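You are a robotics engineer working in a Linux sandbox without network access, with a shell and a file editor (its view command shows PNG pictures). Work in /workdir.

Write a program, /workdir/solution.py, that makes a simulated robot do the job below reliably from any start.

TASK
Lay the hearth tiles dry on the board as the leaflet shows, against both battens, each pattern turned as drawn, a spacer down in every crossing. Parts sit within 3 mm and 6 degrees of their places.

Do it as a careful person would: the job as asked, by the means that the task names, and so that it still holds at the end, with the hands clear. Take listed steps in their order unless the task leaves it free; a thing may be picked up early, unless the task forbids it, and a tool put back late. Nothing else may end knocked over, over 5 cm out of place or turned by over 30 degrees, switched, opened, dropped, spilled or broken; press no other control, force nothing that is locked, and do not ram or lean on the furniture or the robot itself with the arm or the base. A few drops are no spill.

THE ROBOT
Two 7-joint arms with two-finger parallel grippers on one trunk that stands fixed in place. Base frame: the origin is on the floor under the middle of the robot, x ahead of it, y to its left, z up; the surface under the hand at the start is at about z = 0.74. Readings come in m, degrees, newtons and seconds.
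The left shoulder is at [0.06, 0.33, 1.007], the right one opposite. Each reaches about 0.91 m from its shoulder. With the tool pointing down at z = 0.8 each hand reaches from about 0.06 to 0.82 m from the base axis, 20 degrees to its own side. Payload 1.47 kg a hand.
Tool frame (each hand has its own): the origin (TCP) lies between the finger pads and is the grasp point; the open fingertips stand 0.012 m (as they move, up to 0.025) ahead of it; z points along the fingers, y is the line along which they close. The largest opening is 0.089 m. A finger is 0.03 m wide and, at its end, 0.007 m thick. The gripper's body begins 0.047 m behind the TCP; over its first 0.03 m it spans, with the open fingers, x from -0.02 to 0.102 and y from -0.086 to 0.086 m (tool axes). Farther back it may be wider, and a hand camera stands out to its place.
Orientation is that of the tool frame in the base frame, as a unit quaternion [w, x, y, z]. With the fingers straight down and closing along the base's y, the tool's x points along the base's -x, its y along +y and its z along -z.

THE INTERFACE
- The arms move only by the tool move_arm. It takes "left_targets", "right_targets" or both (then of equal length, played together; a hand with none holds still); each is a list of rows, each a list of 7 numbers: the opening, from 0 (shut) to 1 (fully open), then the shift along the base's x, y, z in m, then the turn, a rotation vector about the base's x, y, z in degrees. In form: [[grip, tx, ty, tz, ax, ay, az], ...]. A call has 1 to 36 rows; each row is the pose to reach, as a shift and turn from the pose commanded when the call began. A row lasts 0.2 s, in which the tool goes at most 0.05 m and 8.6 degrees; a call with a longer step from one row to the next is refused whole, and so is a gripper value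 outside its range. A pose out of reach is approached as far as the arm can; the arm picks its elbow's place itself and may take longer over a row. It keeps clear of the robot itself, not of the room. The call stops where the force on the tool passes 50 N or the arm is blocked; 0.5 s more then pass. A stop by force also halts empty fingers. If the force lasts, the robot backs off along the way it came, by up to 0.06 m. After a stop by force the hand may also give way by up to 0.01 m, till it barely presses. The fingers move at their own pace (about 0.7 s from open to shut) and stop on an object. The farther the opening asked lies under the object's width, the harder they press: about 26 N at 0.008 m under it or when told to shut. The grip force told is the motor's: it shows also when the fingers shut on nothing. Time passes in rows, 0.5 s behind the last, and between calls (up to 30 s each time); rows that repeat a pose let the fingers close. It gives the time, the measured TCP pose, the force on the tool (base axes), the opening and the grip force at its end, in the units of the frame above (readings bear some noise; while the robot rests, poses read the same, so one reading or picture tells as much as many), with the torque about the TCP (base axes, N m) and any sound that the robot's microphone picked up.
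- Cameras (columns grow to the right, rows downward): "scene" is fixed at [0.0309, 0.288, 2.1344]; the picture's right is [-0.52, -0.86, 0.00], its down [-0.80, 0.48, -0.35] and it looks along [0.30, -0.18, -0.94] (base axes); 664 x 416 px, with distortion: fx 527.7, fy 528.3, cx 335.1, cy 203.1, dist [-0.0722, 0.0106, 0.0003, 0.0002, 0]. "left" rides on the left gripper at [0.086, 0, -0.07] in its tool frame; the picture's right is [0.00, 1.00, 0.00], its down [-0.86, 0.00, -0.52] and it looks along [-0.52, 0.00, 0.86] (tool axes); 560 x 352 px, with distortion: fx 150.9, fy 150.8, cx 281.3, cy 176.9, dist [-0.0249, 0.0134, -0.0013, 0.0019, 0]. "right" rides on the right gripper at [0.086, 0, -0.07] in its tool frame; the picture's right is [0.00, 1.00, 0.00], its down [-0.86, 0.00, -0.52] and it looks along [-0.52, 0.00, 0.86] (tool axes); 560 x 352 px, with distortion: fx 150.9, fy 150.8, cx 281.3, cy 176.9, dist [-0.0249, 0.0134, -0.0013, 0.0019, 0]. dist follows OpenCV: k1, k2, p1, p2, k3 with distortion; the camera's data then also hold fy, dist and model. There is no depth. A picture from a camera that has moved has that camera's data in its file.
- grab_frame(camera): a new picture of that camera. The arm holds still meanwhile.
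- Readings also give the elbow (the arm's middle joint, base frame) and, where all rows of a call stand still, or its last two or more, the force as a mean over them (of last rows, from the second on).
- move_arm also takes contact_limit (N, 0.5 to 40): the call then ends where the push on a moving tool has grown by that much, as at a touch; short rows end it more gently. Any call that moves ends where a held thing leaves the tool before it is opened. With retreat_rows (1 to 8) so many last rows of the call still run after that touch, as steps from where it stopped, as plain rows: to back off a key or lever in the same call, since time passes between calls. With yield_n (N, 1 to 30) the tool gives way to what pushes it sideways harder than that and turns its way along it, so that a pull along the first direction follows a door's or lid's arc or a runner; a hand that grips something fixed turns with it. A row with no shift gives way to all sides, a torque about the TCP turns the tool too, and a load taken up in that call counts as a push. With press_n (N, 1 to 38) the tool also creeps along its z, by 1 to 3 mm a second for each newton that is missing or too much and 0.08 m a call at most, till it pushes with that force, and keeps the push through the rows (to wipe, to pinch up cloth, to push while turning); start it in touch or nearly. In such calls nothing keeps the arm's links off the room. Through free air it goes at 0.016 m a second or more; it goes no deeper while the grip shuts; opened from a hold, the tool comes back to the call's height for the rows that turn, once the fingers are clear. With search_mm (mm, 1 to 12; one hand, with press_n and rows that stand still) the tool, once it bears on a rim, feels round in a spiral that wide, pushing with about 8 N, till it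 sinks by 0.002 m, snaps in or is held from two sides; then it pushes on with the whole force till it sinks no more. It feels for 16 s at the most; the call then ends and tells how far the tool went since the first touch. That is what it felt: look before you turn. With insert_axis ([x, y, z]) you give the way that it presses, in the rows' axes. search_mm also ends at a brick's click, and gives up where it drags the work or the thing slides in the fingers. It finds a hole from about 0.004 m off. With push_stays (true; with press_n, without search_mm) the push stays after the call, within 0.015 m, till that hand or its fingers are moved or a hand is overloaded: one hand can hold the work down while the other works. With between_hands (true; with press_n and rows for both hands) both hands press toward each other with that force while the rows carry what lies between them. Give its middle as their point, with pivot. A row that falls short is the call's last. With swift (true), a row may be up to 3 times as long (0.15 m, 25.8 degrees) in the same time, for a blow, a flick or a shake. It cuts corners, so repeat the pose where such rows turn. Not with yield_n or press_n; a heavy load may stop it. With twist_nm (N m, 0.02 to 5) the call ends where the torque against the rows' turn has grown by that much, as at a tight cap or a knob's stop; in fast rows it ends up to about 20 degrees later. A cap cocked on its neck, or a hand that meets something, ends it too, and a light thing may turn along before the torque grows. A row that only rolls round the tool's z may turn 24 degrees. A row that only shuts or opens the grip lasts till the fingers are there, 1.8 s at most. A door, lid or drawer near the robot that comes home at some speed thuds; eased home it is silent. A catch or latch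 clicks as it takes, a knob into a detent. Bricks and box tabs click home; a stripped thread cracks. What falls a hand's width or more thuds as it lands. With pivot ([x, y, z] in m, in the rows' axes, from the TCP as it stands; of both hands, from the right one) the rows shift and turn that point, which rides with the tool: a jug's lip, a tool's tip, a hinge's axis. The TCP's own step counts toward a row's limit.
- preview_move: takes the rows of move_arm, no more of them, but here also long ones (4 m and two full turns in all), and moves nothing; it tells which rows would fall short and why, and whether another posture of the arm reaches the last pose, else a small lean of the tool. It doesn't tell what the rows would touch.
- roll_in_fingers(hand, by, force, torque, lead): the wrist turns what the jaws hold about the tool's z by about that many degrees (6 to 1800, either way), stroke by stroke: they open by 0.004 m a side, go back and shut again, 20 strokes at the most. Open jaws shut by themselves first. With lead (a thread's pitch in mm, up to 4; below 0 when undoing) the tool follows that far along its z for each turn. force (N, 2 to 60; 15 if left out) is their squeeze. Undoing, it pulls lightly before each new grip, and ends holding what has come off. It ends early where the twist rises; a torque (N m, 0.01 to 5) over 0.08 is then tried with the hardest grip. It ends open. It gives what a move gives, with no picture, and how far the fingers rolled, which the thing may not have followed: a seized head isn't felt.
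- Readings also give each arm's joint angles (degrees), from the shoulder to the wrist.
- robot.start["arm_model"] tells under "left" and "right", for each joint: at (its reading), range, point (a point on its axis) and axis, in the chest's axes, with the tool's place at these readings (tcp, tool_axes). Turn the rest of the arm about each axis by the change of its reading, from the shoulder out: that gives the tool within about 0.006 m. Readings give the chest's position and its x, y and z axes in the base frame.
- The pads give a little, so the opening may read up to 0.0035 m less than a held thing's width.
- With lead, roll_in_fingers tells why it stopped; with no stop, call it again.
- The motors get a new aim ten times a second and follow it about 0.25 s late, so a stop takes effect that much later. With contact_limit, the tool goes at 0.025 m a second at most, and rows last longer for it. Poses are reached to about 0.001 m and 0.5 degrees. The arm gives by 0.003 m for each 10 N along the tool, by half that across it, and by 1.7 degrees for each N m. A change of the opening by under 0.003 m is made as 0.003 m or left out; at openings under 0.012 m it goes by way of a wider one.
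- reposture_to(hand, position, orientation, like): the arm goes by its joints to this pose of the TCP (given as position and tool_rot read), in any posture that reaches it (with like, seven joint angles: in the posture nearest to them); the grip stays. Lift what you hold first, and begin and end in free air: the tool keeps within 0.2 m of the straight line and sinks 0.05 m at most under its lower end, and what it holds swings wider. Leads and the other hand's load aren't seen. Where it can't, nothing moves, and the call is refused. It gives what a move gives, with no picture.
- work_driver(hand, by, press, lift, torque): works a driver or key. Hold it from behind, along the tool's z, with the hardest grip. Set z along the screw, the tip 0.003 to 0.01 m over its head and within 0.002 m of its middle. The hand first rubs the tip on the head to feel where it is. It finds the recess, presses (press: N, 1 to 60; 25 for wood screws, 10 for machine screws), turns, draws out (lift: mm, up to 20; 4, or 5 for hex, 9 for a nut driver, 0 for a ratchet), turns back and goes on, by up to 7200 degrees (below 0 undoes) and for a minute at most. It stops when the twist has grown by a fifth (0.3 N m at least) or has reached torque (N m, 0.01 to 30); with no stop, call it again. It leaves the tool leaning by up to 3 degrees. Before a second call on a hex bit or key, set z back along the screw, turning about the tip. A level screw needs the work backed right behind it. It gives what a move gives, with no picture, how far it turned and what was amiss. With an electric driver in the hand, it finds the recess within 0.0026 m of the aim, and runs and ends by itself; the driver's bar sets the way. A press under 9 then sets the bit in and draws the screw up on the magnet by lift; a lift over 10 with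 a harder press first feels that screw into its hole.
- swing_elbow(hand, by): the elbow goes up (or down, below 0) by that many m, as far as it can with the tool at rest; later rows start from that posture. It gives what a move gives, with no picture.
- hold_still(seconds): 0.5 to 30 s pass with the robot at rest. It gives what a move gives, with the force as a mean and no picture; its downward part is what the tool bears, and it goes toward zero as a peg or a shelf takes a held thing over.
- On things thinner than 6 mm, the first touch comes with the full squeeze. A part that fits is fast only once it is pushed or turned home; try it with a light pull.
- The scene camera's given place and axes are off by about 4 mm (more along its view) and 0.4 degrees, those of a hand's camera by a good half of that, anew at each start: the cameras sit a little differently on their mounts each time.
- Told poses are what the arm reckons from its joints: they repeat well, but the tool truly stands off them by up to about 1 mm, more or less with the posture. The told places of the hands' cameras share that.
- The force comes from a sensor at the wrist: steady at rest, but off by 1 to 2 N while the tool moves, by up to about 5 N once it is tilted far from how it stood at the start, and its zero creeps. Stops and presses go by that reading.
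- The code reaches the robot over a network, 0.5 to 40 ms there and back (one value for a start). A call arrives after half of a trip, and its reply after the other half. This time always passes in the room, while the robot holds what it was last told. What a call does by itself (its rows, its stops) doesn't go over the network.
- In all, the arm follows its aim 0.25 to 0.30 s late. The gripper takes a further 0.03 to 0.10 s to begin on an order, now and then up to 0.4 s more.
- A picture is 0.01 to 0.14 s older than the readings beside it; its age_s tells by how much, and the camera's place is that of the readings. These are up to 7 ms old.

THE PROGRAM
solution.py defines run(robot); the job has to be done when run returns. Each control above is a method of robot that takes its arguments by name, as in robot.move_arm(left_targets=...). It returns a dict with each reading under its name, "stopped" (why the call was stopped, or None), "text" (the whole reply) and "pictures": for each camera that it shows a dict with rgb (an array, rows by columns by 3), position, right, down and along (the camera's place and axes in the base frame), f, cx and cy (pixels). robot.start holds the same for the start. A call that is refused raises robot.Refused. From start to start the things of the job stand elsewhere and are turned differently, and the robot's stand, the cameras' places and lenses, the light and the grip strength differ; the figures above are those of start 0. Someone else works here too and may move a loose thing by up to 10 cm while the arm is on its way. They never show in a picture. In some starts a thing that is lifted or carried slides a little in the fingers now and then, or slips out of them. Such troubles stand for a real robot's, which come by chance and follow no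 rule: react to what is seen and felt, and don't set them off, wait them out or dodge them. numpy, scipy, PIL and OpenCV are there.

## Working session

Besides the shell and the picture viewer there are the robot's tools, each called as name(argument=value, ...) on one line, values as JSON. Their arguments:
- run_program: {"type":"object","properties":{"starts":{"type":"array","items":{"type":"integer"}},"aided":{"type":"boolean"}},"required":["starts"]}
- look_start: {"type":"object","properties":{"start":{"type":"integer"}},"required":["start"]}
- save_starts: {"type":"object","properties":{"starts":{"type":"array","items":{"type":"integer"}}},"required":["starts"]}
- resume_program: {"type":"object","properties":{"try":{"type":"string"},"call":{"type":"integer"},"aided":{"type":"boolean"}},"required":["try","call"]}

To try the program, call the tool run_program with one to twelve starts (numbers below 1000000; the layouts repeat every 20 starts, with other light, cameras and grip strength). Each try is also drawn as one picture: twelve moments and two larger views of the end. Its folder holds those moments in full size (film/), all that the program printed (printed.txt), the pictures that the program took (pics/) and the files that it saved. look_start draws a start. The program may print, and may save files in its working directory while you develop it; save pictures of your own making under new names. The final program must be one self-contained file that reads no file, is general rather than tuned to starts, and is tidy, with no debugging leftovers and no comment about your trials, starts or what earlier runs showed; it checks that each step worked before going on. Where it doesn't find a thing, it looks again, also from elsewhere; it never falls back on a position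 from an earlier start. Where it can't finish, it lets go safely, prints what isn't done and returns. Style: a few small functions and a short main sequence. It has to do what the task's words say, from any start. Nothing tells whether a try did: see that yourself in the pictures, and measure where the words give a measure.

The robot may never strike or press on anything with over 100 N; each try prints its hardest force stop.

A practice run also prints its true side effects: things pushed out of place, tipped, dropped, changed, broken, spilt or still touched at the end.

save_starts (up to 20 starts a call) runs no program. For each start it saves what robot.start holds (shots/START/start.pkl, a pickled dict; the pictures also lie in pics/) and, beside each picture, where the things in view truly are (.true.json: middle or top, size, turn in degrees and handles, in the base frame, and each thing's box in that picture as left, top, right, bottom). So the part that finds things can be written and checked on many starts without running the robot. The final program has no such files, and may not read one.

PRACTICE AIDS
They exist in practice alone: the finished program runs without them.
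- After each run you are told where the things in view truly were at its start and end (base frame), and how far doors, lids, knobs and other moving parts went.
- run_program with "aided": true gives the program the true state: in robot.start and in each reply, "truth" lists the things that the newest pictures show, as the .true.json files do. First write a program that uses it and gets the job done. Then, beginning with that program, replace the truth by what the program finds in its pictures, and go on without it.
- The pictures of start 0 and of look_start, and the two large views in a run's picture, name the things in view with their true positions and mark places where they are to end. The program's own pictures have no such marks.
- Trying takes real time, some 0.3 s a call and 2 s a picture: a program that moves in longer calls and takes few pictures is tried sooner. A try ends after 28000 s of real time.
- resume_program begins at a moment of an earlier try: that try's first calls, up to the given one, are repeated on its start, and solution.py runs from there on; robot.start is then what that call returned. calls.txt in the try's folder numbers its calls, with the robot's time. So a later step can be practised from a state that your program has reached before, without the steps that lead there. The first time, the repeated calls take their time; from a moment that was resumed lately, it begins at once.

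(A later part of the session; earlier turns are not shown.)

```bash
cd /workdir && cat src/e_steps.py
```

```text
def locate(site, view, part):
    """A part on the board as a view shows it, if it lies near its pose and is turned much like it."""
    world, shape = compose(site.board, part.pose), KINDS[part.kind]
    if part.kind == 'strip':
        pose = measure(view, 'strip', world, SLAB, (15, 6), 8)[0]
        face = to_world(pose, mesh(*(np.arange(3 - half, half - 2, 2) for half in shape.half)))
        tones, seen = view.sample(view.tones, at_height(face, SLAB + shape.height))
        found = [pose] if np.mean(seen & (tones[..., 2] < -0.4)) > 0.85 else []
        MISFIT[0] = np.mean(seen & (tones[..., 2] < -0.4))
    else:
        plan = Plan([view], world[:2] - 62, world[:2] + 62, part.base + shape.height, 0.6)
        joints = [side for side in range(0, 360, 90) if part.kind != 'spacer' and site.clearance(
            at_height(to_world(world, [heading(side) * 43]), SLAB + 3)) < 4]
        matches = detail_matches(plan, part.kind, world[2] + np.arange(-12, 12.1, 1.2), joints=joints)
        matches.sort(key=lambda match: match[0] + np.linalg.norm(match[1][:2] - world[:2]) / 100)
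        found = [pose for _, pose in matches if np.linalg.norm(pose[:2] - world[:2]) < 20]
        MISFIT[0] = matches[0][0] if matches else 1
    return part._replace(pose=relative(site.board, found[0])) if found else None


def inspect(site, hand, part, yaw):
    """Look closely at a part on the table; gives it as it lies now."""
    kind, shape = part.kind, KINDS[part.kind]
    for _ in range(3):
        view = site.look(hand, part.pose[:2], yaw, lead=max(0, shape.half[0] - 26), opening=grip_width(kind) + 10)
        plan = Plan([view], part.pose[:2] - 150, part.pose[:2] + 150, TABLE + shape.height, 1.5)
        seen = min((other for other in find_parts(plan, [kind], 7.5)
                    if outside(BOARD_HALF, to_local(site.board, other.pose[:2]) - BOARD_MIDDLE) > 0),
                   default=None, key=lambda other: np.linalg.norm(other.pose[:2] - part.pose[:2]))
        site.forget(part)
        if seen is None:
            break
        pose, agreed = measure(view, kind, seen.pose, TABLE, 4, 8)
        record(site, view, 'inspect', kind, pose, pose)
        moved, part = np.linalg.norm(pose[:2] - part.pose[:2]), Part(kind, pose)
        if moved > 6 or agreed < 0.6: log('  inspect', kind, pose, moved, agreed)
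        site.forget(part)
        site.loose.append(part)
        if moved < (4 if kind == 'spacer' else 12) and agreed > 0.5:
            return part
    site.blanks.append(part.pose[:2])
    site.lost = seen and part
    raise Trouble(f'no {kind} part lies where one was seen')


def look_for(site, kind, spot, yaw):
    """A stray part of a kind as three views of a spot show it to lie; None if they show none."""
    known = [part for part in site.parts() if part.kind == kind]
    aside, height = (110, 895) if kind == 'spacer' else (70, 940)
    views = [site.look(site.hand, spot, yaw, height, 25, 70, side * aside) for side in (-1, 1, 0)]
    for view in views: record(site, view, 'stray', kind, spot, None)
    lies = spacer_lies(views, spot, known) if kind == 'spacer' else face_lies(views, kind, spot, site.blocks())
    log('  lies', [(round(float(m), 2), middle_of(p).round(0).tolist(), round(float(p.pose[2])), round(float(np.hypot(*p.tilt)))) for m, p in lies[:1]], true_near(spot, kind))
    return cheapest([(KINDS[kind].stray, None)] + [
        (misfit + 0.07 * site.letdowns(part), part) for misfit, part in lies
        if all(np.linalg.norm((middle_of(part) - middle_of(other))[:2]) > 12 for other in known)])[1]


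def find_lost(site):
    """Look for the part that has strayed, where it was and then round about; gives it as it has come to lie."""
    hand, kind, spot = site.hand, site.lost.kind, site.lost.pose[:2]
    site.loose = [part for part in site.loose if part is not site.lost]
    site.lost, yaw = None, hand.stance[3]
    for spot in [spot, spot, *(spot + 80 * heading(way) for way in range(0, 360, 72))]:
        with suppress(Trouble):
            part = look_for(site, kind, spot, yaw)
            if part and np.linalg.norm(part.pose[:2] - spot) > 35:
                part = look_for(site, kind, part.pose[:2], yaw)
            if part:
                upright = np.hypot(*part.tilt) < (10 if kind == 'spacer' else 1)
                site.lost = part._replace(tilt=(0.0, 0.0)) if upright else part
                site.loose.append(site.lost)
                return site.lost
        yaw = hand.stance[3] + 70 * np.sign(180 - hand.wrist(hand.stance)) * hand.side
    raise Trouble(f'the {kind} part is not to be seen where it was')


# ---------------------------------------------------------------- taking and putting down

Grip = namedtuple('Grip', 'kind quarter lean lands')


def grip_width(kind):
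    return 2 * (KNOB if kind == 'spacer' else KINDS[kind].half)[1]


def grip_stance(grip, part, lift=0):
    """The stance for a grip on a part, or that much off it square to the part's face."""
    depth = 15.5 if grip.kind == 'spacer' else 3.5
    level = tips_at(np.zeros(2), depth + lift, part.pose[2] + grip.quarter, grip.lean, grip_width(grip.kind))
    turn = tilting(part.tilt)
    return stance_of(turn @ level[:3] + (*part.pose[:2], part.base), turn @ tool_axes(level))


def put_stance(site, grip):
    return grip_stance(grip, Part(grip.kind, compose(site.board, grip.lands), SEAT if grip.kind == 'spacer' else SLAB))


def landing(kind, place, quarter):
    """Where a part is put down: short of its place, with room for the finger on the inner side."""
    if kind == 'spacer':
        return place
    closing = abs(heading(place[2] + quarter + 90)) > 0.5
    return place + np.r_[np.where(closing, 16, 8) * (1, -1), 0]


def finger_room(site, take, part):
    return min(site.clearance(finger_prints(take, grip_width(part.kind) + 10), part), site.sideroom(take))


def take_cost(site, hand, take, part):
    return site.cost(hand, take) + np.interp(finger_room(site, take, part), (-5, 1, 4, 10), (40, 10, 2, 0))


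def grips(site, hand, part, place):
    """(cost, grip) for each way of moving a part to a place."""
    kind = part.kind
    for quarter in range(0, 360, 180 if kind == 'strip' else 90):
        for lean in LEANS:
            take = grip_stance(Grip(kind, quarter, lean, None), part)
            cost = take_cost(site, hand, take, part)
            for twist in range(0, 360, KINDS[kind].symmetry):
                grip = Grip(kind, quarter, lean, landing(kind, place + (0, 0, twist), quarter))
                put = put_stance(site, grip)
                effort = np.linalg.norm(put[:2] - take[:2]) / 100 + abs(hand.wrist(put) - hand.wrist(take)) / 180
                yield cost + site.cost(hand, put) + effort, grip


def cheapest(ways):
    return min(ways, key=lambda way: way[0])


def rolled(hand, kind):
    """Whether the hand holds a strip that lay on its side."""
    return kind == 'strip' and abs(hand.opening - KINDS[kind].height) < 1.5


def grasp(site, hand, part, take, above):
    """Come down from above and close the fingers on a part."""
    width, site.lost = grip_width(part.kind), part
    site.travel(hand, above, width + 10)
    if not hand.feel(take, step=3, contact_limit=5) and hand.position[2] > take[2] + 2.5:
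        site.failed.append((hand.name, take))
        raise Trouble(f'the fingers met something beside the {part.kind} part')
    hand.set_fingers(max(0, width - 10))
    if abs(hand.opening - width) > 2.5 and not rolled(hand, part.kind):
        log('  grip', hand.opening)
        site.blanks.append(part.pose[:2])
        hand.set_fingers(hand.opening + 10 if hand.holds else width + 10)
        raise Trouble(f'the {part.kind} part is not in the grip')
    site.forget(part)
    site.taken = take


def drag(site, hand, part, shift):
    """Slide a part with the shut fingertips pressed on its middle, or on its knob."""
    def cost(spot):
        room = site.clearance(finger_prints(raised(spot, 2), 0), part)
        return site.cost(hand, spot) + 4 * max(0, 5 - room) + abs(wrap(spot[3] - hand.stance[3])) / 180

    top = on_part(part, np.zeros(2), KINDS[part.kind].height - 3) + (0, 0, 3)
    spot = min((tips_at(top[:2], top[2], hand.stance[3] + by, lean, 0)
                for by in range(0, 360, 30) for lean in LEANS), key=cost)
    site.travel(hand, raised(spot, 25), 0)
    if not -8 < hand.touch(spot, 8) < 15:
        raise Trouble(f'the {part.kind} part is not to be felt')
    start = raised(hand.stance, -2)
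    end = start + np.r_[shift * (1 + 0.4 / np.linalg.norm(shift)), 0, 0, 0, 0]
    hand.move(start, step=3)
    hand.feel(end, end, step=3, contact_limit=12)
    hand.move(raised(hand.stance, 12), step=6)
    log('  DRAG', hand.name, part.kind, shift, hand.stance[:2] - end[:2])


def make_room(site, hand, part, takes):
    """Slide a hemmed-in part to where the fingers get at it in one of these stances."""
    shape = KINDS[part.kind]
    rim = on_part(part, mesh(*(np.linspace(-half, half, 9) for half in shape.half)).reshape(-1, 2), shape.height / 2)

    def merit(shift):
        way = np.concatenate([rim + share * shift for share in np.linspace(0.2, 1, 5)])
        room = min(8, max(finger_room(site, take + np.r_[shift, 0, 0, 0], part) for take in takes))
        return room + 10 * min(0, site.clearance(way, part) - 1) - abs(np.linalg.norm(shift) - 20) / 15

    shift = max((length * np.r_[heading(way), 0] for way in range(0, 360, 15) for length in (8, 16, 26, 40)), key=merit)
    site.lost = part
    drag(site, hand, part, shift[:2])
    site.forget(part)
    site.lost = part._replace(pose=part.pose + shift)


def sideways_cost(site, hand, put, part):
    """The cost of a stance with the gripper nearly level: the arm should not be cramped, and needs room behind it."""
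    hull = at_height((put[:3] + HULL @ tool_axes(put).T)[:, :2], TABLE + 15)
    hull[:9, 2] = TABLE + 4
    hub, wrist = hand.hub(put), put - np.r_[150 * tool_axes(put)[:, 2], 0, 0, 0]
    room = min(site.clearance(hull, part), site.headroom(wrist) - 20, site.sideroom(wrist) - 20)
    cramp = np.maximum(0, [(400 - np.linalg.norm(hub)) / 2, 190 - hub[0], abs(hand.wrist(put) - 175) - 70]).sum() / 5
    return site.cost(hand, put) + 2 * max(0, 10 - room) + cramp + hull[:, 0].mean() / 100


def side_takes(part):
    """(stance, lean) for each way of gripping a fallen spacer's knob from about above."""
    takes = [(raised(grip_stance(Grip('spacer', quarter, lean, None), part), 1.5), lean)
             for quarter in range(0, 360, 90) for lean in (20, 0, -20, -45, -70, -88)]
    return [(take, lean) for take, lean in takes if tool_axes(take)[2, 2] < -0.7]


def stand_up(site, part):
    """Take a fallen spacer by its knob, from the side if need be, and stand it on a free spot of the table."""
    _, hand, take, lean = cheapest((take_cost(site, hand, take, part), hand, take, lean)
                                   for hand in site.hands for take, lean in side_takes(part))
    puts = [tips_at(spot, TABLE + 15.5, yaw, max(lean, -70), 12) for spot in site.spots for yaw in range(0, 360, 20)]
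    put = min(puts, key=lambda put: sideways_cost(site, hand, put, part) + np.linalg.norm(put[:2] - take[:2]) / 100)
    log('  STAND UP', hand.name, take, lean, finger_room(site, take, part), put, sideways_cost(site, hand, put, part), hand.wrist(put), hand.hub(put))
    grasp(site, hand, part, take, raised(take, 30))
    site.travel(hand, raised(put, 20), height=LADEN, step=20)
    hand.touch(put, 6)
    log('  stood', hand.position[2] - put[2], hand.opening, hand.joints)
    hand.set_fingers(34)
    site.taken, site.lost, hand.tangled = None, Part('spacer', np.r_[hand.fingertips()[:2], 0]), True


def roll_back(site, grip):
    """Set a strip that lay on its side on a free spot of the table, and tip it over with one finger."""
    def put_cost(put):
        room = site.clearance(at_height(to_world(put[[0, 1, 3]], sweep), TABLE + 4))
        return site.cost(hand, put) + 5 * max(0, 5 - room) - back * heading(put[3] + 90) @ (middle - put[:2]) / 100

    hand, middle = site.hand, to_world(site.board, BOARD_MIDDLE)
    # It has rolled away from the board, so it is tipped back toward it.
    back = np.sign(tool_axes(site.taken)[:2, 1] @ (middle - site.taken[:2]))
    sweep = mesh(range(-60, 61, 10), back * np.arange(-60, 91, 10)).reshape(-1, 2)
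    put = min((tips_at(spot, TABLE + 3.5, yaw, grip.lean, 14)
               for spot in site.spots for yaw in range(0, 360, 20)), key=put_cost)
    carry(site, grip, raised(put, 20))
    hand.touch(put, 6)
    log('  ROLL', put, put_cost(put), hand.position[2] - put[2])
    hand.set_fingers(60)
    spot, way = hand.fingertips()[:2], back * heading(put[3] + 90)
    site.taken, site.lost = None, Part('strip', np.r_[spot + 20 * way, 0])
    hand.move(*(tips_at(spot + ahead * way, TABLE + 14, put[3], grip.lean, 60) for ahead in (-18, 50)), step=35)


def choose(site, kind, place):
    """The hand, part and grip for a place, after a close look: a part that has strayed, else the handiest."""
    parts = [find_lost(site)] if site.lost else [part for part in site.loose if part.kind == kind]
    if not parts:
        raise Trouble(f'no {kind} part is to be seen')
    _, grip, hand, part = cheapest((*cheapest(grips(site, hand, part, place)), hand, part)
                                   for part in parts for hand in site.hands)
    if not site.lost:
        part = inspect(site, hand, part, part.pose[2] + grip.quarter)
        _, grip = cheapest(grips(site, hand, part, place))
    log('  choice', hand.name, _, grip_stance(grip, part), finger_room(site, grip_stance(grip, part), part))
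    return hand, part, grip


def pick(site, kind, place):
    """Pick up a part for a place, first making room or setting it upright if need be; gives the grip on it."""
    quarters = range(0, 360, 180 if kind == 'strip' else 90)
    for attempt in range(5):
        hand, part, grip = choose(site, kind, place)
        take, fallen = grip_stance(grip, part), kind == 'spacer' and any(part.tilt)
        takes = ([stance for stance, _ in side_takes(part)] if fallen
                 else [grip_stance(Grip(kind, quarter, 0, None), part) for quarter in quarters])
        if attempt < 2 and max(finger_room(site, stance, part) for stance in (takes if fallen else [take])) < -1:
            make_room(site, hand, part, takes)
        elif fallen:
            stand_up(site, part)
        elif max(hand.strain(take), hand.strain(put_stance(site, grip))) > 60:
            raise Trouble(f'the {kind} part is out of reach')
        else:
            grasp(site, hand, part, take, grip_stance(grip, part, 32))
            if any(part.tilt):
                hand.feel(raised(take, 16), grip_stance(grip, part._replace(tilt=(0, 0)), 22), step=10)
            if not rolled(hand, kind):
                return grip
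            roll_back(site, grip)
    raise Trouble(f'the {kind} part does not stay upright')


def carry(site, grip, goal):
    """Take the part in the hand to goal, just clear of all that stands on the table and the board."""
    tallest = SEAT + 26 if any(part.kind == 'spacer' for part in site.laid) else TABLE + 26
    site.travel(site.hand, goal, height=grip_stance(grip, Part(grip.kind, np.zeros(3), tallest + 8))[2], step=20)
    if not site.hand.holds:
        raise Trouble(f'the {grip.kind} part slipped from the fingers')


def set_down(site, grip):
    """Carry the part in the hand to where it is to land, and let go of it there."""
    hand = site.hand
    carry(site, grip, raised(put_stance(site, grip), 20))
    view = hand.view()
    record(site, view, 'held', grip.kind, grip.lands, grip.lands)
    if site.board_in(view) is None:
        site.look_at_work(hand, grip.lands[:2], hand.stance[3])
        carry(site, grip, raised(put_stance(site, grip), 20))
    put = put_stance(site, grip)
    hand.feel(raised(put, 12), step=4, contact_limit=3)
    height = hand.touch(put, 5)
    if abs(height - 1) > 1.2: log('  down', height, hand.opening)
    if not (hand.holds and -5 < height < 10):
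        raise Trouble(f'the {grip.kind} part did not come down on the board')
    hand.set_fingers(grip_width(grip.kind) + 6)
    site.landed, site.taken, site.lost = Part(grip.kind, grip.lands, SLAB), None, None


def free_hand(site):
    """After trouble, return what the hand holds to where it was, or note where it let a part slip."""
    hand = site.hand
    if site.taken is not None:
        if hand.holds:
            site.travel(hand, raised(site.taken, 25), height=LADEN, step=20)
            hand.touch(site.taken, 5)
            hand.set_fingers(grip_width(site.lost.kind) + 10)
        site.taken, site.lost = None, Part(site.lost.kind, np.r_[hand.fingertips()[:2], 0])


# ---------------------------------------------------------------- laying

INWARD = np.array([[-1.0, 0.0], [0.0, 1.0]])
PECKS = sorted(((x, y) for x in (0, 0.8, -0.8, 1.6, -1.6, 2.4, -2.4) for y in (0, 0.7, -0.7, 1.4, -1.4)),
               key=lambda shift: np.hypot(shift[0], 1.3 * shift[1]))[:25]


def push_stance(site, part, place, axis, short, flip, lean):
    """The stance in which the shut fingers' back has a part that far short of its place along an axis."""
    half, height = KINDS[part.kind][:2]
    point = part.pose[:2] - INWARD[1 - axis] * max(0, 21 - half[1 - axis])
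    point[axis] = place[axis]
    point -= INWARD[axis] * (half[axis] + PAD + short)
    return tips_at(to_world(site.board, point), SLAB + height - 6, site.board[2] + 90 * (1 - axis) + flip, lean, 0)


def look_at_part(site, hand, part, yaw=None):
    """A part on the board as it lies now, None if it is not there; seen at that yaw, else slantwise."""
    lead = max(0, KINDS[part.kind].half[0] - 26)
    slant = hand.stance[3] + wrap(site.board[2] + 45 - hand.stance[3], 90)
    looks = [(yaw, lead, 890), (slant, lead + 15, 920), (slant + 90, lead + 15, 920)]
    for yaw, lead, height in looks[yaw is None:]:
        view = site.look_at_work(hand, part.pose[:2], yaw, lead, 0, height)
        seen = locate(site, view, part)
        record(site, view, 'landed', part.kind, part.pose, None if seen is None else seen.pose)
        if seen:
            return seen
        log('  NOT SEEN', part.kind, MISFIT[0])
    return None


def see_landed(site, hand, yaw=None):
    """Bring the pose of the part that is being laid up to date."""
    part = site.landed
    site.landed = look_at_part(site, hand, part, yaw)
    if not site.landed:
        site.lost = site.in_base(part)
        raise Trouble(f'the {part.kind} part is not where it was put down')
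    return site.landed


def push(site, place, axis):
    """Push the landed part to its place along one of the board's axes."""
    ways = [(hand, flip, lean) for hand in site.hands for flip in (0, 180) for lean in LEANS]
    hand, *way = min(ways, key=lambda way: 3 * (way[0] is not site.hand) + site.cost(
        way[0], push_stance(site, site.landed, place, axis, 0, *way[1:])))
    part = see_landed(site, hand, push_stance(site, site.landed, place, axis, 0, *way)[3])
    half, turn = KINDS[part.kind].half, wrap(part.pose[2] - place[2], KINDS[part.kind].symmetry)
    short = INWARD[axis] @ (place - part.pose)[:2] + half[1 - axis] * abs(np.sin(np.radians(turn)))
    at_batten = abs(place[axis]) < half[axis] + 1
    start = push_stance(site, part, place, axis, max(short, 0) + 8, *way)
    site.travel(hand, raised(start, 18), 0)
    hand.move(start, step=3, contact_limit=5)
    hand.feel(push_stance(site, part, place, axis, -0.6 * at_batten, *way), step=1.5, contact_limit=4)
    if hand.stopped or abs(turn) > 3: log('  push', hand.name, axis, *way, 'from', short, turn, MISFIT[0], 'STOPPED' * hand.stopped)
    hand.move(start, raised(start, 20))
    part.pose[axis], part.pose[2] = place[axis], part.pose[2] - turn


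def misplaced(part, place):
    """The shift that would bring a part to its place, and how far it is turned from it."""
    shift = (place - part.pose)[:2]
    if part.kind == 'strip':  # it butts against its neighbours, so it can only fall short
        shift = np.maximum(INWARD @ shift, 0) @ INWARD
    return shift, abs(wrap(part.pose[2] - place[2], KINDS[part.kind].symmetry))


def slide_on_board(site, part, shift):
    """Slide a part by that shift, but not so that it jams against a batten."""
    room = np.maximum(0, -INWARD @ part.pose[:2] - KINDS[part.kind].half - 0.4)
    shift = np.minimum(INWARD @ shift, room) @ INWARD
    if np.linalg.norm(shift) > 0.6:
        drag(site, site.hand, site.in_base(part), turned(shift, site.board[2]))


def lay_tile(site, kind, place):
    """Put a tile or strip down near its place and push it home, toward one batten, then the other."""
    if not site.landed:
        set_down(site, pick(site, kind, place))
    axes = (0, 1)
    for leeway in (1.4, 1.7, 2.0, 2.4):
        for axis in axes:
            push(site, place, axis)
        part = see_landed(site, site.hand)
        shift, turn = misplaced(part, place)
        log('  LAID', (place - part.pose)[:2], turn, MISFIT[0], true_error(site, kind, place))
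        if turn < 3.5 and np.linalg.norm(shift) < leeway:
            site.laid.append(part._replace(pose=place))
            site.landed = None
            return
        axes = (0, 1) if turn >= 3.5 or kind == 'strip' else ()
        if not axes:
            slide_on_board(site, part, shift)
    raise Trouble(f'the {kind} part does not go home')


def find_crossing(site, hand, place, yaw):
    """The pose of the crossing of the joints at a spacer's place."""
    view = site.look_at_work(hand, place[:2], yaw, height=900)
    record(site, view, 'crossing', 'spacer', place, place)
    world = compose(site.board, place)
    plan = Plan([view], world[:2] - 36, world[:2] + 36, SLAB + 11, 0.3)
    plan.tones = detail(plan.tones, plan.step)
    for _, crossing in plan.matches(lambda points: draw_crossing(points, plan.step), 30, world[2:], 3, 0.6):
        if np.linalg.norm(crossing[:2] - world[:2]) < 5:
            log('  crossing', turned((crossing - world)[:2], -site.board[2]), _)
            return crossing
    return None


def insert(site, grip):
    """Try the spacer in the hand at and around its crossing, and let go of it if it sinks in."""
    hand = site.hand
    carry(site, grip, raised(put_stance(site, grip), 35))
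    crossing = find_crossing(site, hand, grip.lands, hand.stance[3])
    if crossing is None:
        return False
    seat = grip_stance(grip, Part('spacer', crossing, SEAT))
    carry(site, grip, raised(seat, 18))
    record(site, hand.view(), 'held', 'spacer', grip.lands, grip.lands)
    for shift in PECKS:
        put = seat + np.r_[turned(shift, seat[3]), 0, 0, 0, 0]
        hand.move(np.r_[hand.stance[:2], put[2] + 15, put[3:]], raised(put, 13), step=5)
        height = hand.touch(put, 3)
        if shift == (0, 0) or height < 8: log('  insert', PECKS.index(shift), shift, height)
        if not hand.holds or height < -3:
            raise Trouble('the spacer has slid in the fingers')
        if height < 6:
            hand.set_fingers(22)
            site.taken, site.lost = None, None
            return True
    return False


def handiest(site, part):
    """The hand that gets at a laid part best."""
    spot = to_world(site.board, part.pose[:2])
    return min(site.hands, key=lambda hand: 2 * (hand is not site.hand) + site.cost(
        hand, tips_at(spot, SLAB + 11, 90 * hand.side, 0, 0)))


def open_crossing(site, place):
    """Slide back those of the four tiles at a crossing that reach into its joints."""
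    for part in site.laid:
        away = np.sign((part.pose - place)[:2])
        seen = np.linalg.norm((part.pose - place)[:2]) < 45 and look_at_part(site, handiest(site, part), part)
        if seen:
            shift = away * np.maximum(0, away * (part.pose - seen.pose)[:2] + 0.3)
            log('  OPEN', part.kind, shift, true_error(site, part.kind, part.pose))
            slide_on_board(site, seen, shift)


def set_spacer(site, kind, place):
    """Put a spacer into its crossing, see that it stands there, and feel that it is right down."""
    if not site.landed:
        if not insert(site, pick(site, kind, place)):
            free_hand(site)
            open_crossing(site, place)
            raise Trouble('the spacer does not go into its crossing')
        site.landed = Part(kind, place, SEAT)
    hand = site.hand
    yaw = hand.stance[3]
    part = see_landed(site, hand, yaw)
    knob = min((tips_at(to_world(site.board, part.pose[:2]), SEAT + 26, yaw, lean, 0) for lean in LEANS),
               key=lambda knob: site.cost(hand, knob))
    site.travel(hand, raised(knob, 15), 0)
    height = hand.touch(knob, 4)
    log('  SEATED', *misplaced(part, place), MISFIT[0], height)
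    site.landed = None
    if abs(height) > 2.5 or np.linalg.norm(misplaced(part, place)[0]) > 4:
        site.lost = site.in_base(part)
        raise Trouble('the spacer is not down in its crossing')
    site.laid.append(part._replace(pose=place))


def true_up(site, part):
    """Look at a laid part and slide it back if it has shifted; tells whether it lies as it should."""
    hand = handiest(site, part)
    for leeway in (1.9, 2.2, 2.8):
        seen = look_at_part(site, hand, part)
        if seen is None:
            return False
        shift, turn = misplaced(seen, part.pose)
        log('  CHECK', part.kind, (part.pose - seen.pose)[:2], turn, MISFIT[0], true_error(site, part.kind, part.pose))
        if part.kind == 'spacer':
            return np.linalg.norm(shift) < 4
        if np.linalg.norm(shift) < leeway:
            return turn < 6
        slide_on_board(site, seen, shift)
    return False


# ---------------------------------------------------------------- the job

def leaflet():
    """The leaflet's parts with their places on the board, in its order."""
    pitch = 52 + JOINT
    rows = [[('corner', 0), ('red', 0), ('red', 0), ('corner', -90)],
            [('star', 0), ('blue', 0), ('blue', 180), ('star', 0)],
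            [('corner', 90), ('red', 0), ('red', 0), ('corner', 180)]]
    for r, row in enumerate(rows):
        for c, (kind, yaw) in enumerate(row):
            yield kind, np.array([26 + pitch * c, -26 - pitch * r, yaw])
        for c in range(1, 4) if r else ():
            yield 'spacer', np.array([pitch * c - JOINT / 2, JOINT / 2 - pitch * r, 0])
    length, width = 2 * np.array(KINDS['strip'].half)
    for c in range(2):
        yield 'strip', np.array([length / 2 + (length + 1.5) * c, JOINT - 3 * pitch - width / 2 - 0.2, 0])


def persist(step, tries, mend=lambda: None):
    """Do a step, and after trouble mend things and do it anew."""
    for tries_left in reversed(range(tries)):
        try:
            if tries_left < tries - 1:
                mend()
            return step()
        except Trouble:
            log('TROUBLE', sys.exc_info()[1])
            if not tries_left:
                raise


def regroup(site):
    """Free the hand, and look over the table unless it is known about where the part is."""
    free_hand(site)
    if not site.lost and not site.landed:
        site.survey()


def get_ready(site):
    for hand in site.hands:
        hand.unfold()
    persist(site.survey, 3)
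    for hand in site.hands[::-1]:
        persist(lambda: site.gauge_height(hand), 3)
        persist(lambda: site.gauge_camera(hand), 3, site.survey)
    persist(site.survey, 3)
    site.spots = [part.pose[:2] for part in site.loose]


def unlaid(site):
    return [(kind, place) for kind, place in leaflet() if not any((part.pose == place).all() for part in site.laid)]


def lay(site, kind, place):
    log(kind, place)
    step = set_spacer if kind == 'spacer' else lay_tile
    persist(lambda: step(site, kind, place), 10, lambda: regroup(site))


def lay_all(site):
    for kind, place in leaflet():
        lay(site, kind, place)


def check_all(site):
    """Look the work over, and set anew any spacer that has left its crossing."""
    for rounds_left in (2, 1, 0):
        faults = [part for part in site.laid if not persist(lambda: true_up(site, part), 3)]
        strays = [part for part in faults if part.kind == 'spacer']
        if not strays or not rounds_left:
            break
        site.laid = [part for part in site.laid if all(part is not stray for stray in strays)]
        for stray in strays:
            site.lost = site.in_base(stray)
            lay(site, stray.kind, stray.pose)
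    for part in faults:
        print(f'Not done: the {part.kind} part at {part.pose[:2].round()} on the board is out of true.')


def stand_down(site):
    free_hand(site)
    debug_end(site)
    site.draw_back()


def run(robot):
    site = Site(robot)
    try:
        get_ready(site)
        lay_all(site)
        check_all(site)
    except Trouble as trouble:
        left = [kind for kind, _ in unlaid(site)]
        print(f'Stopped, as {trouble}. Not done: {", ".join(left + ["the last check"])}.')
    try:
        persist(lambda: stand_down(site), 3)
    except Trouble as trouble:
        print(f'The hands are not drawn back, as {trouble}.')
```

```bash
cd /workdir && cat src/a_head.py src/c_hand.py
```

```text
"""Lay the hearth tiles, spacers and border strips on the layout board.

Lengths are in mm and angles in degrees. A pose is (x, y, yaw). The board's frame has its
origin in the inner corner of the battens, x along the long batten and y toward it.
"""
from collections import Counter, namedtuple
from contextlib import suppress

import cv2
import numpy as np
from scipy import ndimage, optimize
from scipy.spatial import ConvexHull
from scipy.spatial.transform import Rotation

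TABLE, SLAB, BATTEN = 740.0, 752.0, 760.0
BOARD_MIDDLE, BOARD_HALF = np.array([108.0, -92.0]), np.array([130.0, 116.0])
# The table, the slab and the two battens, each as its pose, half sizes and top.
GROUND_BLOCKS = [((0, 0, 0), (2000, 2000), TABLE), ((108, -92, 0), BOARD_HALF, SLAB),
                 ((108, 12, 0), (130, 12), BATTEN), ((-11, -92, 0), (11, 116), BATTEN)]
JOINT = 3.2

# shade is the weight of brightness in matching a kind; worst and stray are the misfits that still
# count as one, flat on the table and anywhere else.
Kind = namedtuple('Kind', 'half height symmetry shade worst stray')
KINDS = {
    'corner': Kind((26, 26), 11, 360, 0.2, 0.2, 0.8),
    'red': Kind((26, 26), 11, 90, 0.2, 0.15, 0.95),
    'star': Kind((26, 26), 11, 90, 0.5, 0.4, 0.8),
    'blue': Kind((26, 26), 11, 360, 0.2, 0.15, 0.8),
    'strip': Kind((53.5, 9), 14, 180, 0.1, 0.2, 1.1),
    'spacer': Kind((11, 11), 26, 90, 0.5, 0.25, 0.4),
}
KNOB = (6, 6)
SEAT = SLAB + 2.4  # the foot of a spacer whose disc rests on the tiles

# base is the height of the middle of a part's underside, tilt a rotation vector about x and y.
Part = namedtuple('Part', 'kind pose base tilt', defaults=[TABLE, (0.0, 0.0)])

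# Log colour ratios (red/green, green/blue) and log brightness, less those of the table's wood.
RED, BLACK, BLUE = (0.52, 0.0, -0.3), (-0.14, -0.28, -0.85), (-0.49, -0.62, -0.2)
BEIGE, GREEN, DARK_GREEN = (-0.055, 0.0, 0.4), (-0.83, 0.45, -0.1), (-0.83, 0.45, -0.75)
WOOD, PINE = (0.0, 0.0, 0.0), (0.065, 0.105)
GREY, SHADOW = (-0.15, -0.2, -0.6), (-0.1, -0.15, -1.2)  # the slab in a part's shade, and a joint
WOOD_OVER_WHITE = (0.145, 0.245, -0.5)  # the table's wood against the gripper's white body


class Trouble(Exception):
    """A step did not work as planned."""


class Blocked(Trouble):
    """A hand did not get where it was sent."""


# ---------------------------------------------------------------- geometry

def heading(angle):
    return np.array([np.cos(np.radians(angle)), np.sin(np.radians(angle))])


def wrap(angle, period=360):
    return (angle + period / 2) % period - period / 2


def turned(points, angle):
    c, s = heading(angle)
    return np.asarray(points, float) @ np.array([[c, s], [-s, c]])


def to_world(pose, points):
    return turned(points, pose[2]) + pose[:2]


def to_local(pose, points):
    return turned(np.asarray(points, float) - pose[:2], -pose[2])


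def compose(frame, pose):
    return np.r_[to_world(frame, pose[:2]), frame[2] + pose[2]]


def relative(frame, pose):
    return np.r_[to_local(frame, pose[:2]), wrap(pose[2] - frame[2])]


def at_height(points, z):
    return np.concatenate([points, np.broadcast_to(z, points.shape[:-1])[..., None]], -1)


def mesh(xs, ys):
    return np.stack(np.meshgrid(xs, ys, indexing='ij'), -1).astype(float)


def tilting(tilt):
    return cv2.Rodrigues(np.radians([*tilt, 0.0]))[0]


def on_part(part, points, z):
    """Points of a part's own frame, that high over its underside, in the base frame."""
    return at_height(turned(points, part.pose[2]), z) @ tilting(part.tilt).T + (*part.pose[:2], part.base)


def outside(half, points):
    """How far points lie outside a centred rectangle; below 0 within."""
    over = abs(points) - half
    return np.linalg.norm(np.maximum(over, 0), axis=-1) + np.minimum(over.max(-1), 0)


def resting(kind, pose, blocks):
    """The part at that pose as it comes to rest on blocks, each given as its pose, half sizes and top."""
    grid = mesh(*(np.linspace(-half, half, int(half)) for half in KINDS[kind].half)).reshape(-1, 2)
    points = to_world(pose, grid)
    ground = np.max([(abs(to_local(at, points)) < np.subtract(half, 1)).all(1) * top for at, half, top in blocks], 0)
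    facets = ConvexHull(np.r_[at_height(points - pose[:2], ground), np.zeros((1, 3))]).equations
    x, y, z, offset = min(facets[facets[:, 2] > 0.05], key=lambda facet: -facet[3] / facet[2])
    slope = np.degrees(np.arctan2(np.hypot(x, y), z)).round(1)
    return Part(kind, pose, -offset / z, slope * heading(np.degrees(np.arctan2(x, -y))))


# ---------------------------------------------------------------- hands
# A stance is the TCP's (x, y, z, yaw, lean, roll). At yaw 0 the camera is on the robot's side of
# the fingers, which close along y; a lean swings the fingertips away from the camera.

CAMERA = np.array([86.0, 0.0, -70.0])
HULL = np.array([(x, y, z) for xs, half, z in (((-15, 15), 45, 25), ((-20, 102), 86, -47), ((-45, 120), 86, -130))
                 for x in np.linspace(*xs, 3) for y in (-half, 0, half)])
PAD, KNUCKLE = 6.45, 13.0  # a finger's thickness at its tip, and from 8 mm above that
CRUISE, LADEN = 820.0, 833.0  # the TCP's heights for crossing the board, empty and with a part


def tool_axes(stance):
    (c, s), (u, v), (p, q) = map(heading, stance[3:])
    return np.array([[-c * u, -s, c * v], [-s * u, c, s * v], [-v, 0, -u]]) @ [[1, 0, 0], [0, p, -q], [0, q, p]]


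def stance_of(position, axes):
    angles = np.arctan2(-axes[1, 0], -axes[0, 0]), np.arcsin(-axes[2, 0]), np.arctan2(-axes[2, 1], -axes[2, 2])
    return np.r_[position, np.degrees(angles)]


def tip_length(opening):
    return np.interp(opening, (0, 12, 52, 62, 89), (25, 25.5, 23.3, 21.2, 13))


def tips_at(xy, z, yaw, lean, opening):
    """The stance that has the fingertips at xy and their lowest corner at height z."""
    ahead, down = heading(lean)[::-1] * tip_length(opening)
    corner = 12 * abs(np.sin(np.radians(lean)))
    return np.r_[xy - ahead * heading(yaw), z + down + corner, yaw, lean, 0]


def raised(stance, by):
    return stance + (0, 0, by, 0, 0, 0)


def finger_prints(stance, opening):
    """Points on the fingertips, and on the knuckles above them."""
    tip, gap = tip_length(opening), opening / 2
    return np.array([(x, y * side, z) for x in np.linspace(-15, 15, 5) for side in (-1, 1) for y, z in (
        (gap, tip), (gap + PAD, tip), (gap + KNUCKLE, tip - 8))]) @ tool_axes(stance).T + stance[:3]


class Hand:
    def __init__(self, robot, name):
        self.robot, self.name, self.side = robot, name, 1 if name == 'left' else -1
        self.shoulder = np.array([60.0, 330.0 * self.side, 1007.0])
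        self.home = np.array([330.0, 420.0 * self.side, 990.0, 60.0 * self.side, 0.0, 0.0])
        self.mount, self.rise, self.asked = np.zeros(6), 0.0, 89.0
        self.stopped = self.tangled = False
        self.board = self.evidence = None
        self.read(robot.start, 1)

    def read(self, reply, trust):
        """Take in a reply, and draw the aim that share of the way toward the measured pose."""
        w, x, y, z = reply[self.name + '_tool_rot']
        turn = Rotation.from_quat([x, y, z, w])
        self.position = 1000 * np.array(reply[self.name + '_position']) - (0, 0, self.rise)
        self.opening = 1000 * reply[self.name + '_opening']
        self.joints = reply[self.name + '_joint angles']
        if trust == 1:
            self.aim, self.turn = self.position, turn
        self.aim = self.aim + trust * (self.position - self.aim)
        self.turn = Rotation.from_rotvec(trust * (turn * self.turn.inv()).as_rotvec()) * self.turn

    @property
    def stance(self):
        return stance_of(self.aim, self.turn.as_matrix())

    @property
    def holds(self):
        return self.opening > self.asked + 4

    @property
    def wound_up(self):
        """Whether the arm has left the kind of posture that it was gauged in, or is near a joint's limit."""
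        return self.tangled or abs(self.joints[0]) > 125 or abs(self.joints[2]) > 90

    def fingertips(self):
        return self.position + tip_length(self.opening) * self.turn.as_matrix()[:, 2]

    def call(self, control, **arguments):
        try:
            return getattr(self.robot, control)(**arguments)
        except self.robot.Refused as refusal:
            raise Trouble(f'the robot refused a call ({refusal})') from refusal

    def bearing(self, point):
        return np.degrees(np.arctan2(point[1] - self.shoulder[1], point[0] - self.shoulder[0]))

    def wrist(self, stance):
        """The wrist's angle; it cannot pass through 0."""
        return self.side * (stance[3] - self.bearing(stance)) % 360

    def hub(self, stance):
        """Where the wrist is, from the shoulder."""
        return stance[:3] - 247 * tool_axes(stance)[:, 2] - self.shoulder

    def strain(self, stance):
        """A cost that grows toward the limits of the arm."""
        hub = self.hub(stance)
        far, near = np.linalg.norm(hub), np.linalg.norm(hub[:2])
        return (np.interp(far, (650, 705, 720), (0, 3, 100)) + np.interp(near, (130, 160, 260), (100, 4, 0))
                + np.interp(abs(self.wrist(stance) - 180), (150, 163, 170), (0, 1, 100))
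                + np.hypot(*stance[4:]) / 5 + max(0, -self.side * stance[1] - 30) / 40)

    def path(self, stances, step):
        """Stances at most a row apart that lead through these."""
        rows = [self.stance]
        for goal in stances:
            last, goal = rows[-1], np.array(goal, float)
            goal[3] = (last[3] + self.side * (self.wrist(goal) - self.wrist(last))
                       + self.bearing(goal) - self.bearing(last))
            count = max(np.linalg.norm((goal - last)[:3]) / step, abs(goal - last)[3:].sum() / 8.3)
            rows += [*np.linspace(last, goal, int(count) + 2)[1:], goal]
        return rows[1:]

    def run_rows(self, rows, **options):
        """Play one call's stances; False if the hand did not get to the last."""
        turns = Rotation.from_matrix([tool_axes(row) for row in rows]) * self.turn.inv()
        targets = np.c_[np.full(len(rows), self.asked / 89), (np.array(rows)[:, :3] - self.aim) / 1000,
                        turns.as_rotvec(degrees=True)]
        reply = self.call('move_arm', **{self.name + '_targets': targets.tolist()}, **options)
        self.aim, self.turn = rows[-1][:3], turns[-1] * self.turn
        pressed = np.linalg.norm(reply[self.name + '_contact_force']) > 10
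        self.stopped = bool(reply['stopped'] or pressed)
        self.read(reply, 0 if pressed else 0.3)
        arrived = not self.stopped and np.linalg.norm(self.position - rows[-1][:3]) < 3
        if reply['stopped'] or not (arrived or pressed):
            self.read(reply, 1)
        if pressed: log('  PRESSED', reply[self.name + '_contact_force'], reply['stopped'], self.position)
        return arrived

    def feel(self, *stances, step=40, opening=None, **options):
        """Move through these stances, catching up once if the arm lags; False if it was stopped."""
        if opening is not None:
            self.asked = opening
        rows = self.path(stances, step)
        while rows:
            count = 36 if np.ptp([row[3] for row in [self.stance] + rows[:36]]) < 160 else 20
            batch, rows = rows[:count], rows[count:]
            if not self.run_rows(batch, **options):
                if not self.stopped: log('  SHORT', self.name, self.position - batch[-1][:3], self.joints)
                if self.stopped or not self.run_rows(self.path(batch[-1:], step)[:20], **options):
                    self.tangled |= not self.stopped
                    return False
        return True

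    def move(self, *stances, **options):
        """Move through these stances; if something is in the way, go back a little the way it came."""
        way, held = np.array([self.stance] + self.path(stances, 15)), self.holds
        if self.feel(*stances, **options):
            return
        if held and not self.holds:
            raise Trouble(f'a part slipped from the {self.name} hand')
        if not self.stopped:
            raise Blocked(f'the {self.name} hand fell short')
        off = way - self.stance
        reached = (np.linalg.norm(off[:, :3], axis=1) + abs(wrap(off[:, 3]))).argmin()
        self.feel(*way[max(0, reached - 5):max(1, reached)][::-1], step=15)
        raise Blocked(f'the {self.name} hand met something')

    def touch(self, stance, margin):
        """Feel down to a stance and that margin beyond; gives how far above it the hand was stopped."""
        free = self.feel(raised(stance, -margin), step=0.9, contact_limit=3)
        return -np.inf if free else self.position[2] - stance[2]

    def set_fingers(self, opening):
        self.asked = min(opening, 89)
        reply = self.call('move_arm', **{self.name + '_targets': [[self.asked / 89] + [0] * 6] * 3})
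        self.read(reply, 0)

    def unfold(self):
        """Take up the posture that leaves the wrist its whole range, if the arm can."""
        x, y, z, w = Rotation.from_matrix(tool_axes(self.home)).as_quat()
        with suppress(Trouble):
            self.read(self.call('reposture_to', hand=self.name, position=(self.home[:3] / 1000).tolist(),
                                orientation=[w, x, y, z], like=[30, -20, -20, 125, -10, 75, -115]), 1)
            self.tangled = False

    def view(self):
        return View(self.call('grab_frame', camera=self.name)['pictures'][self.name], self.mount, self.rise)
```

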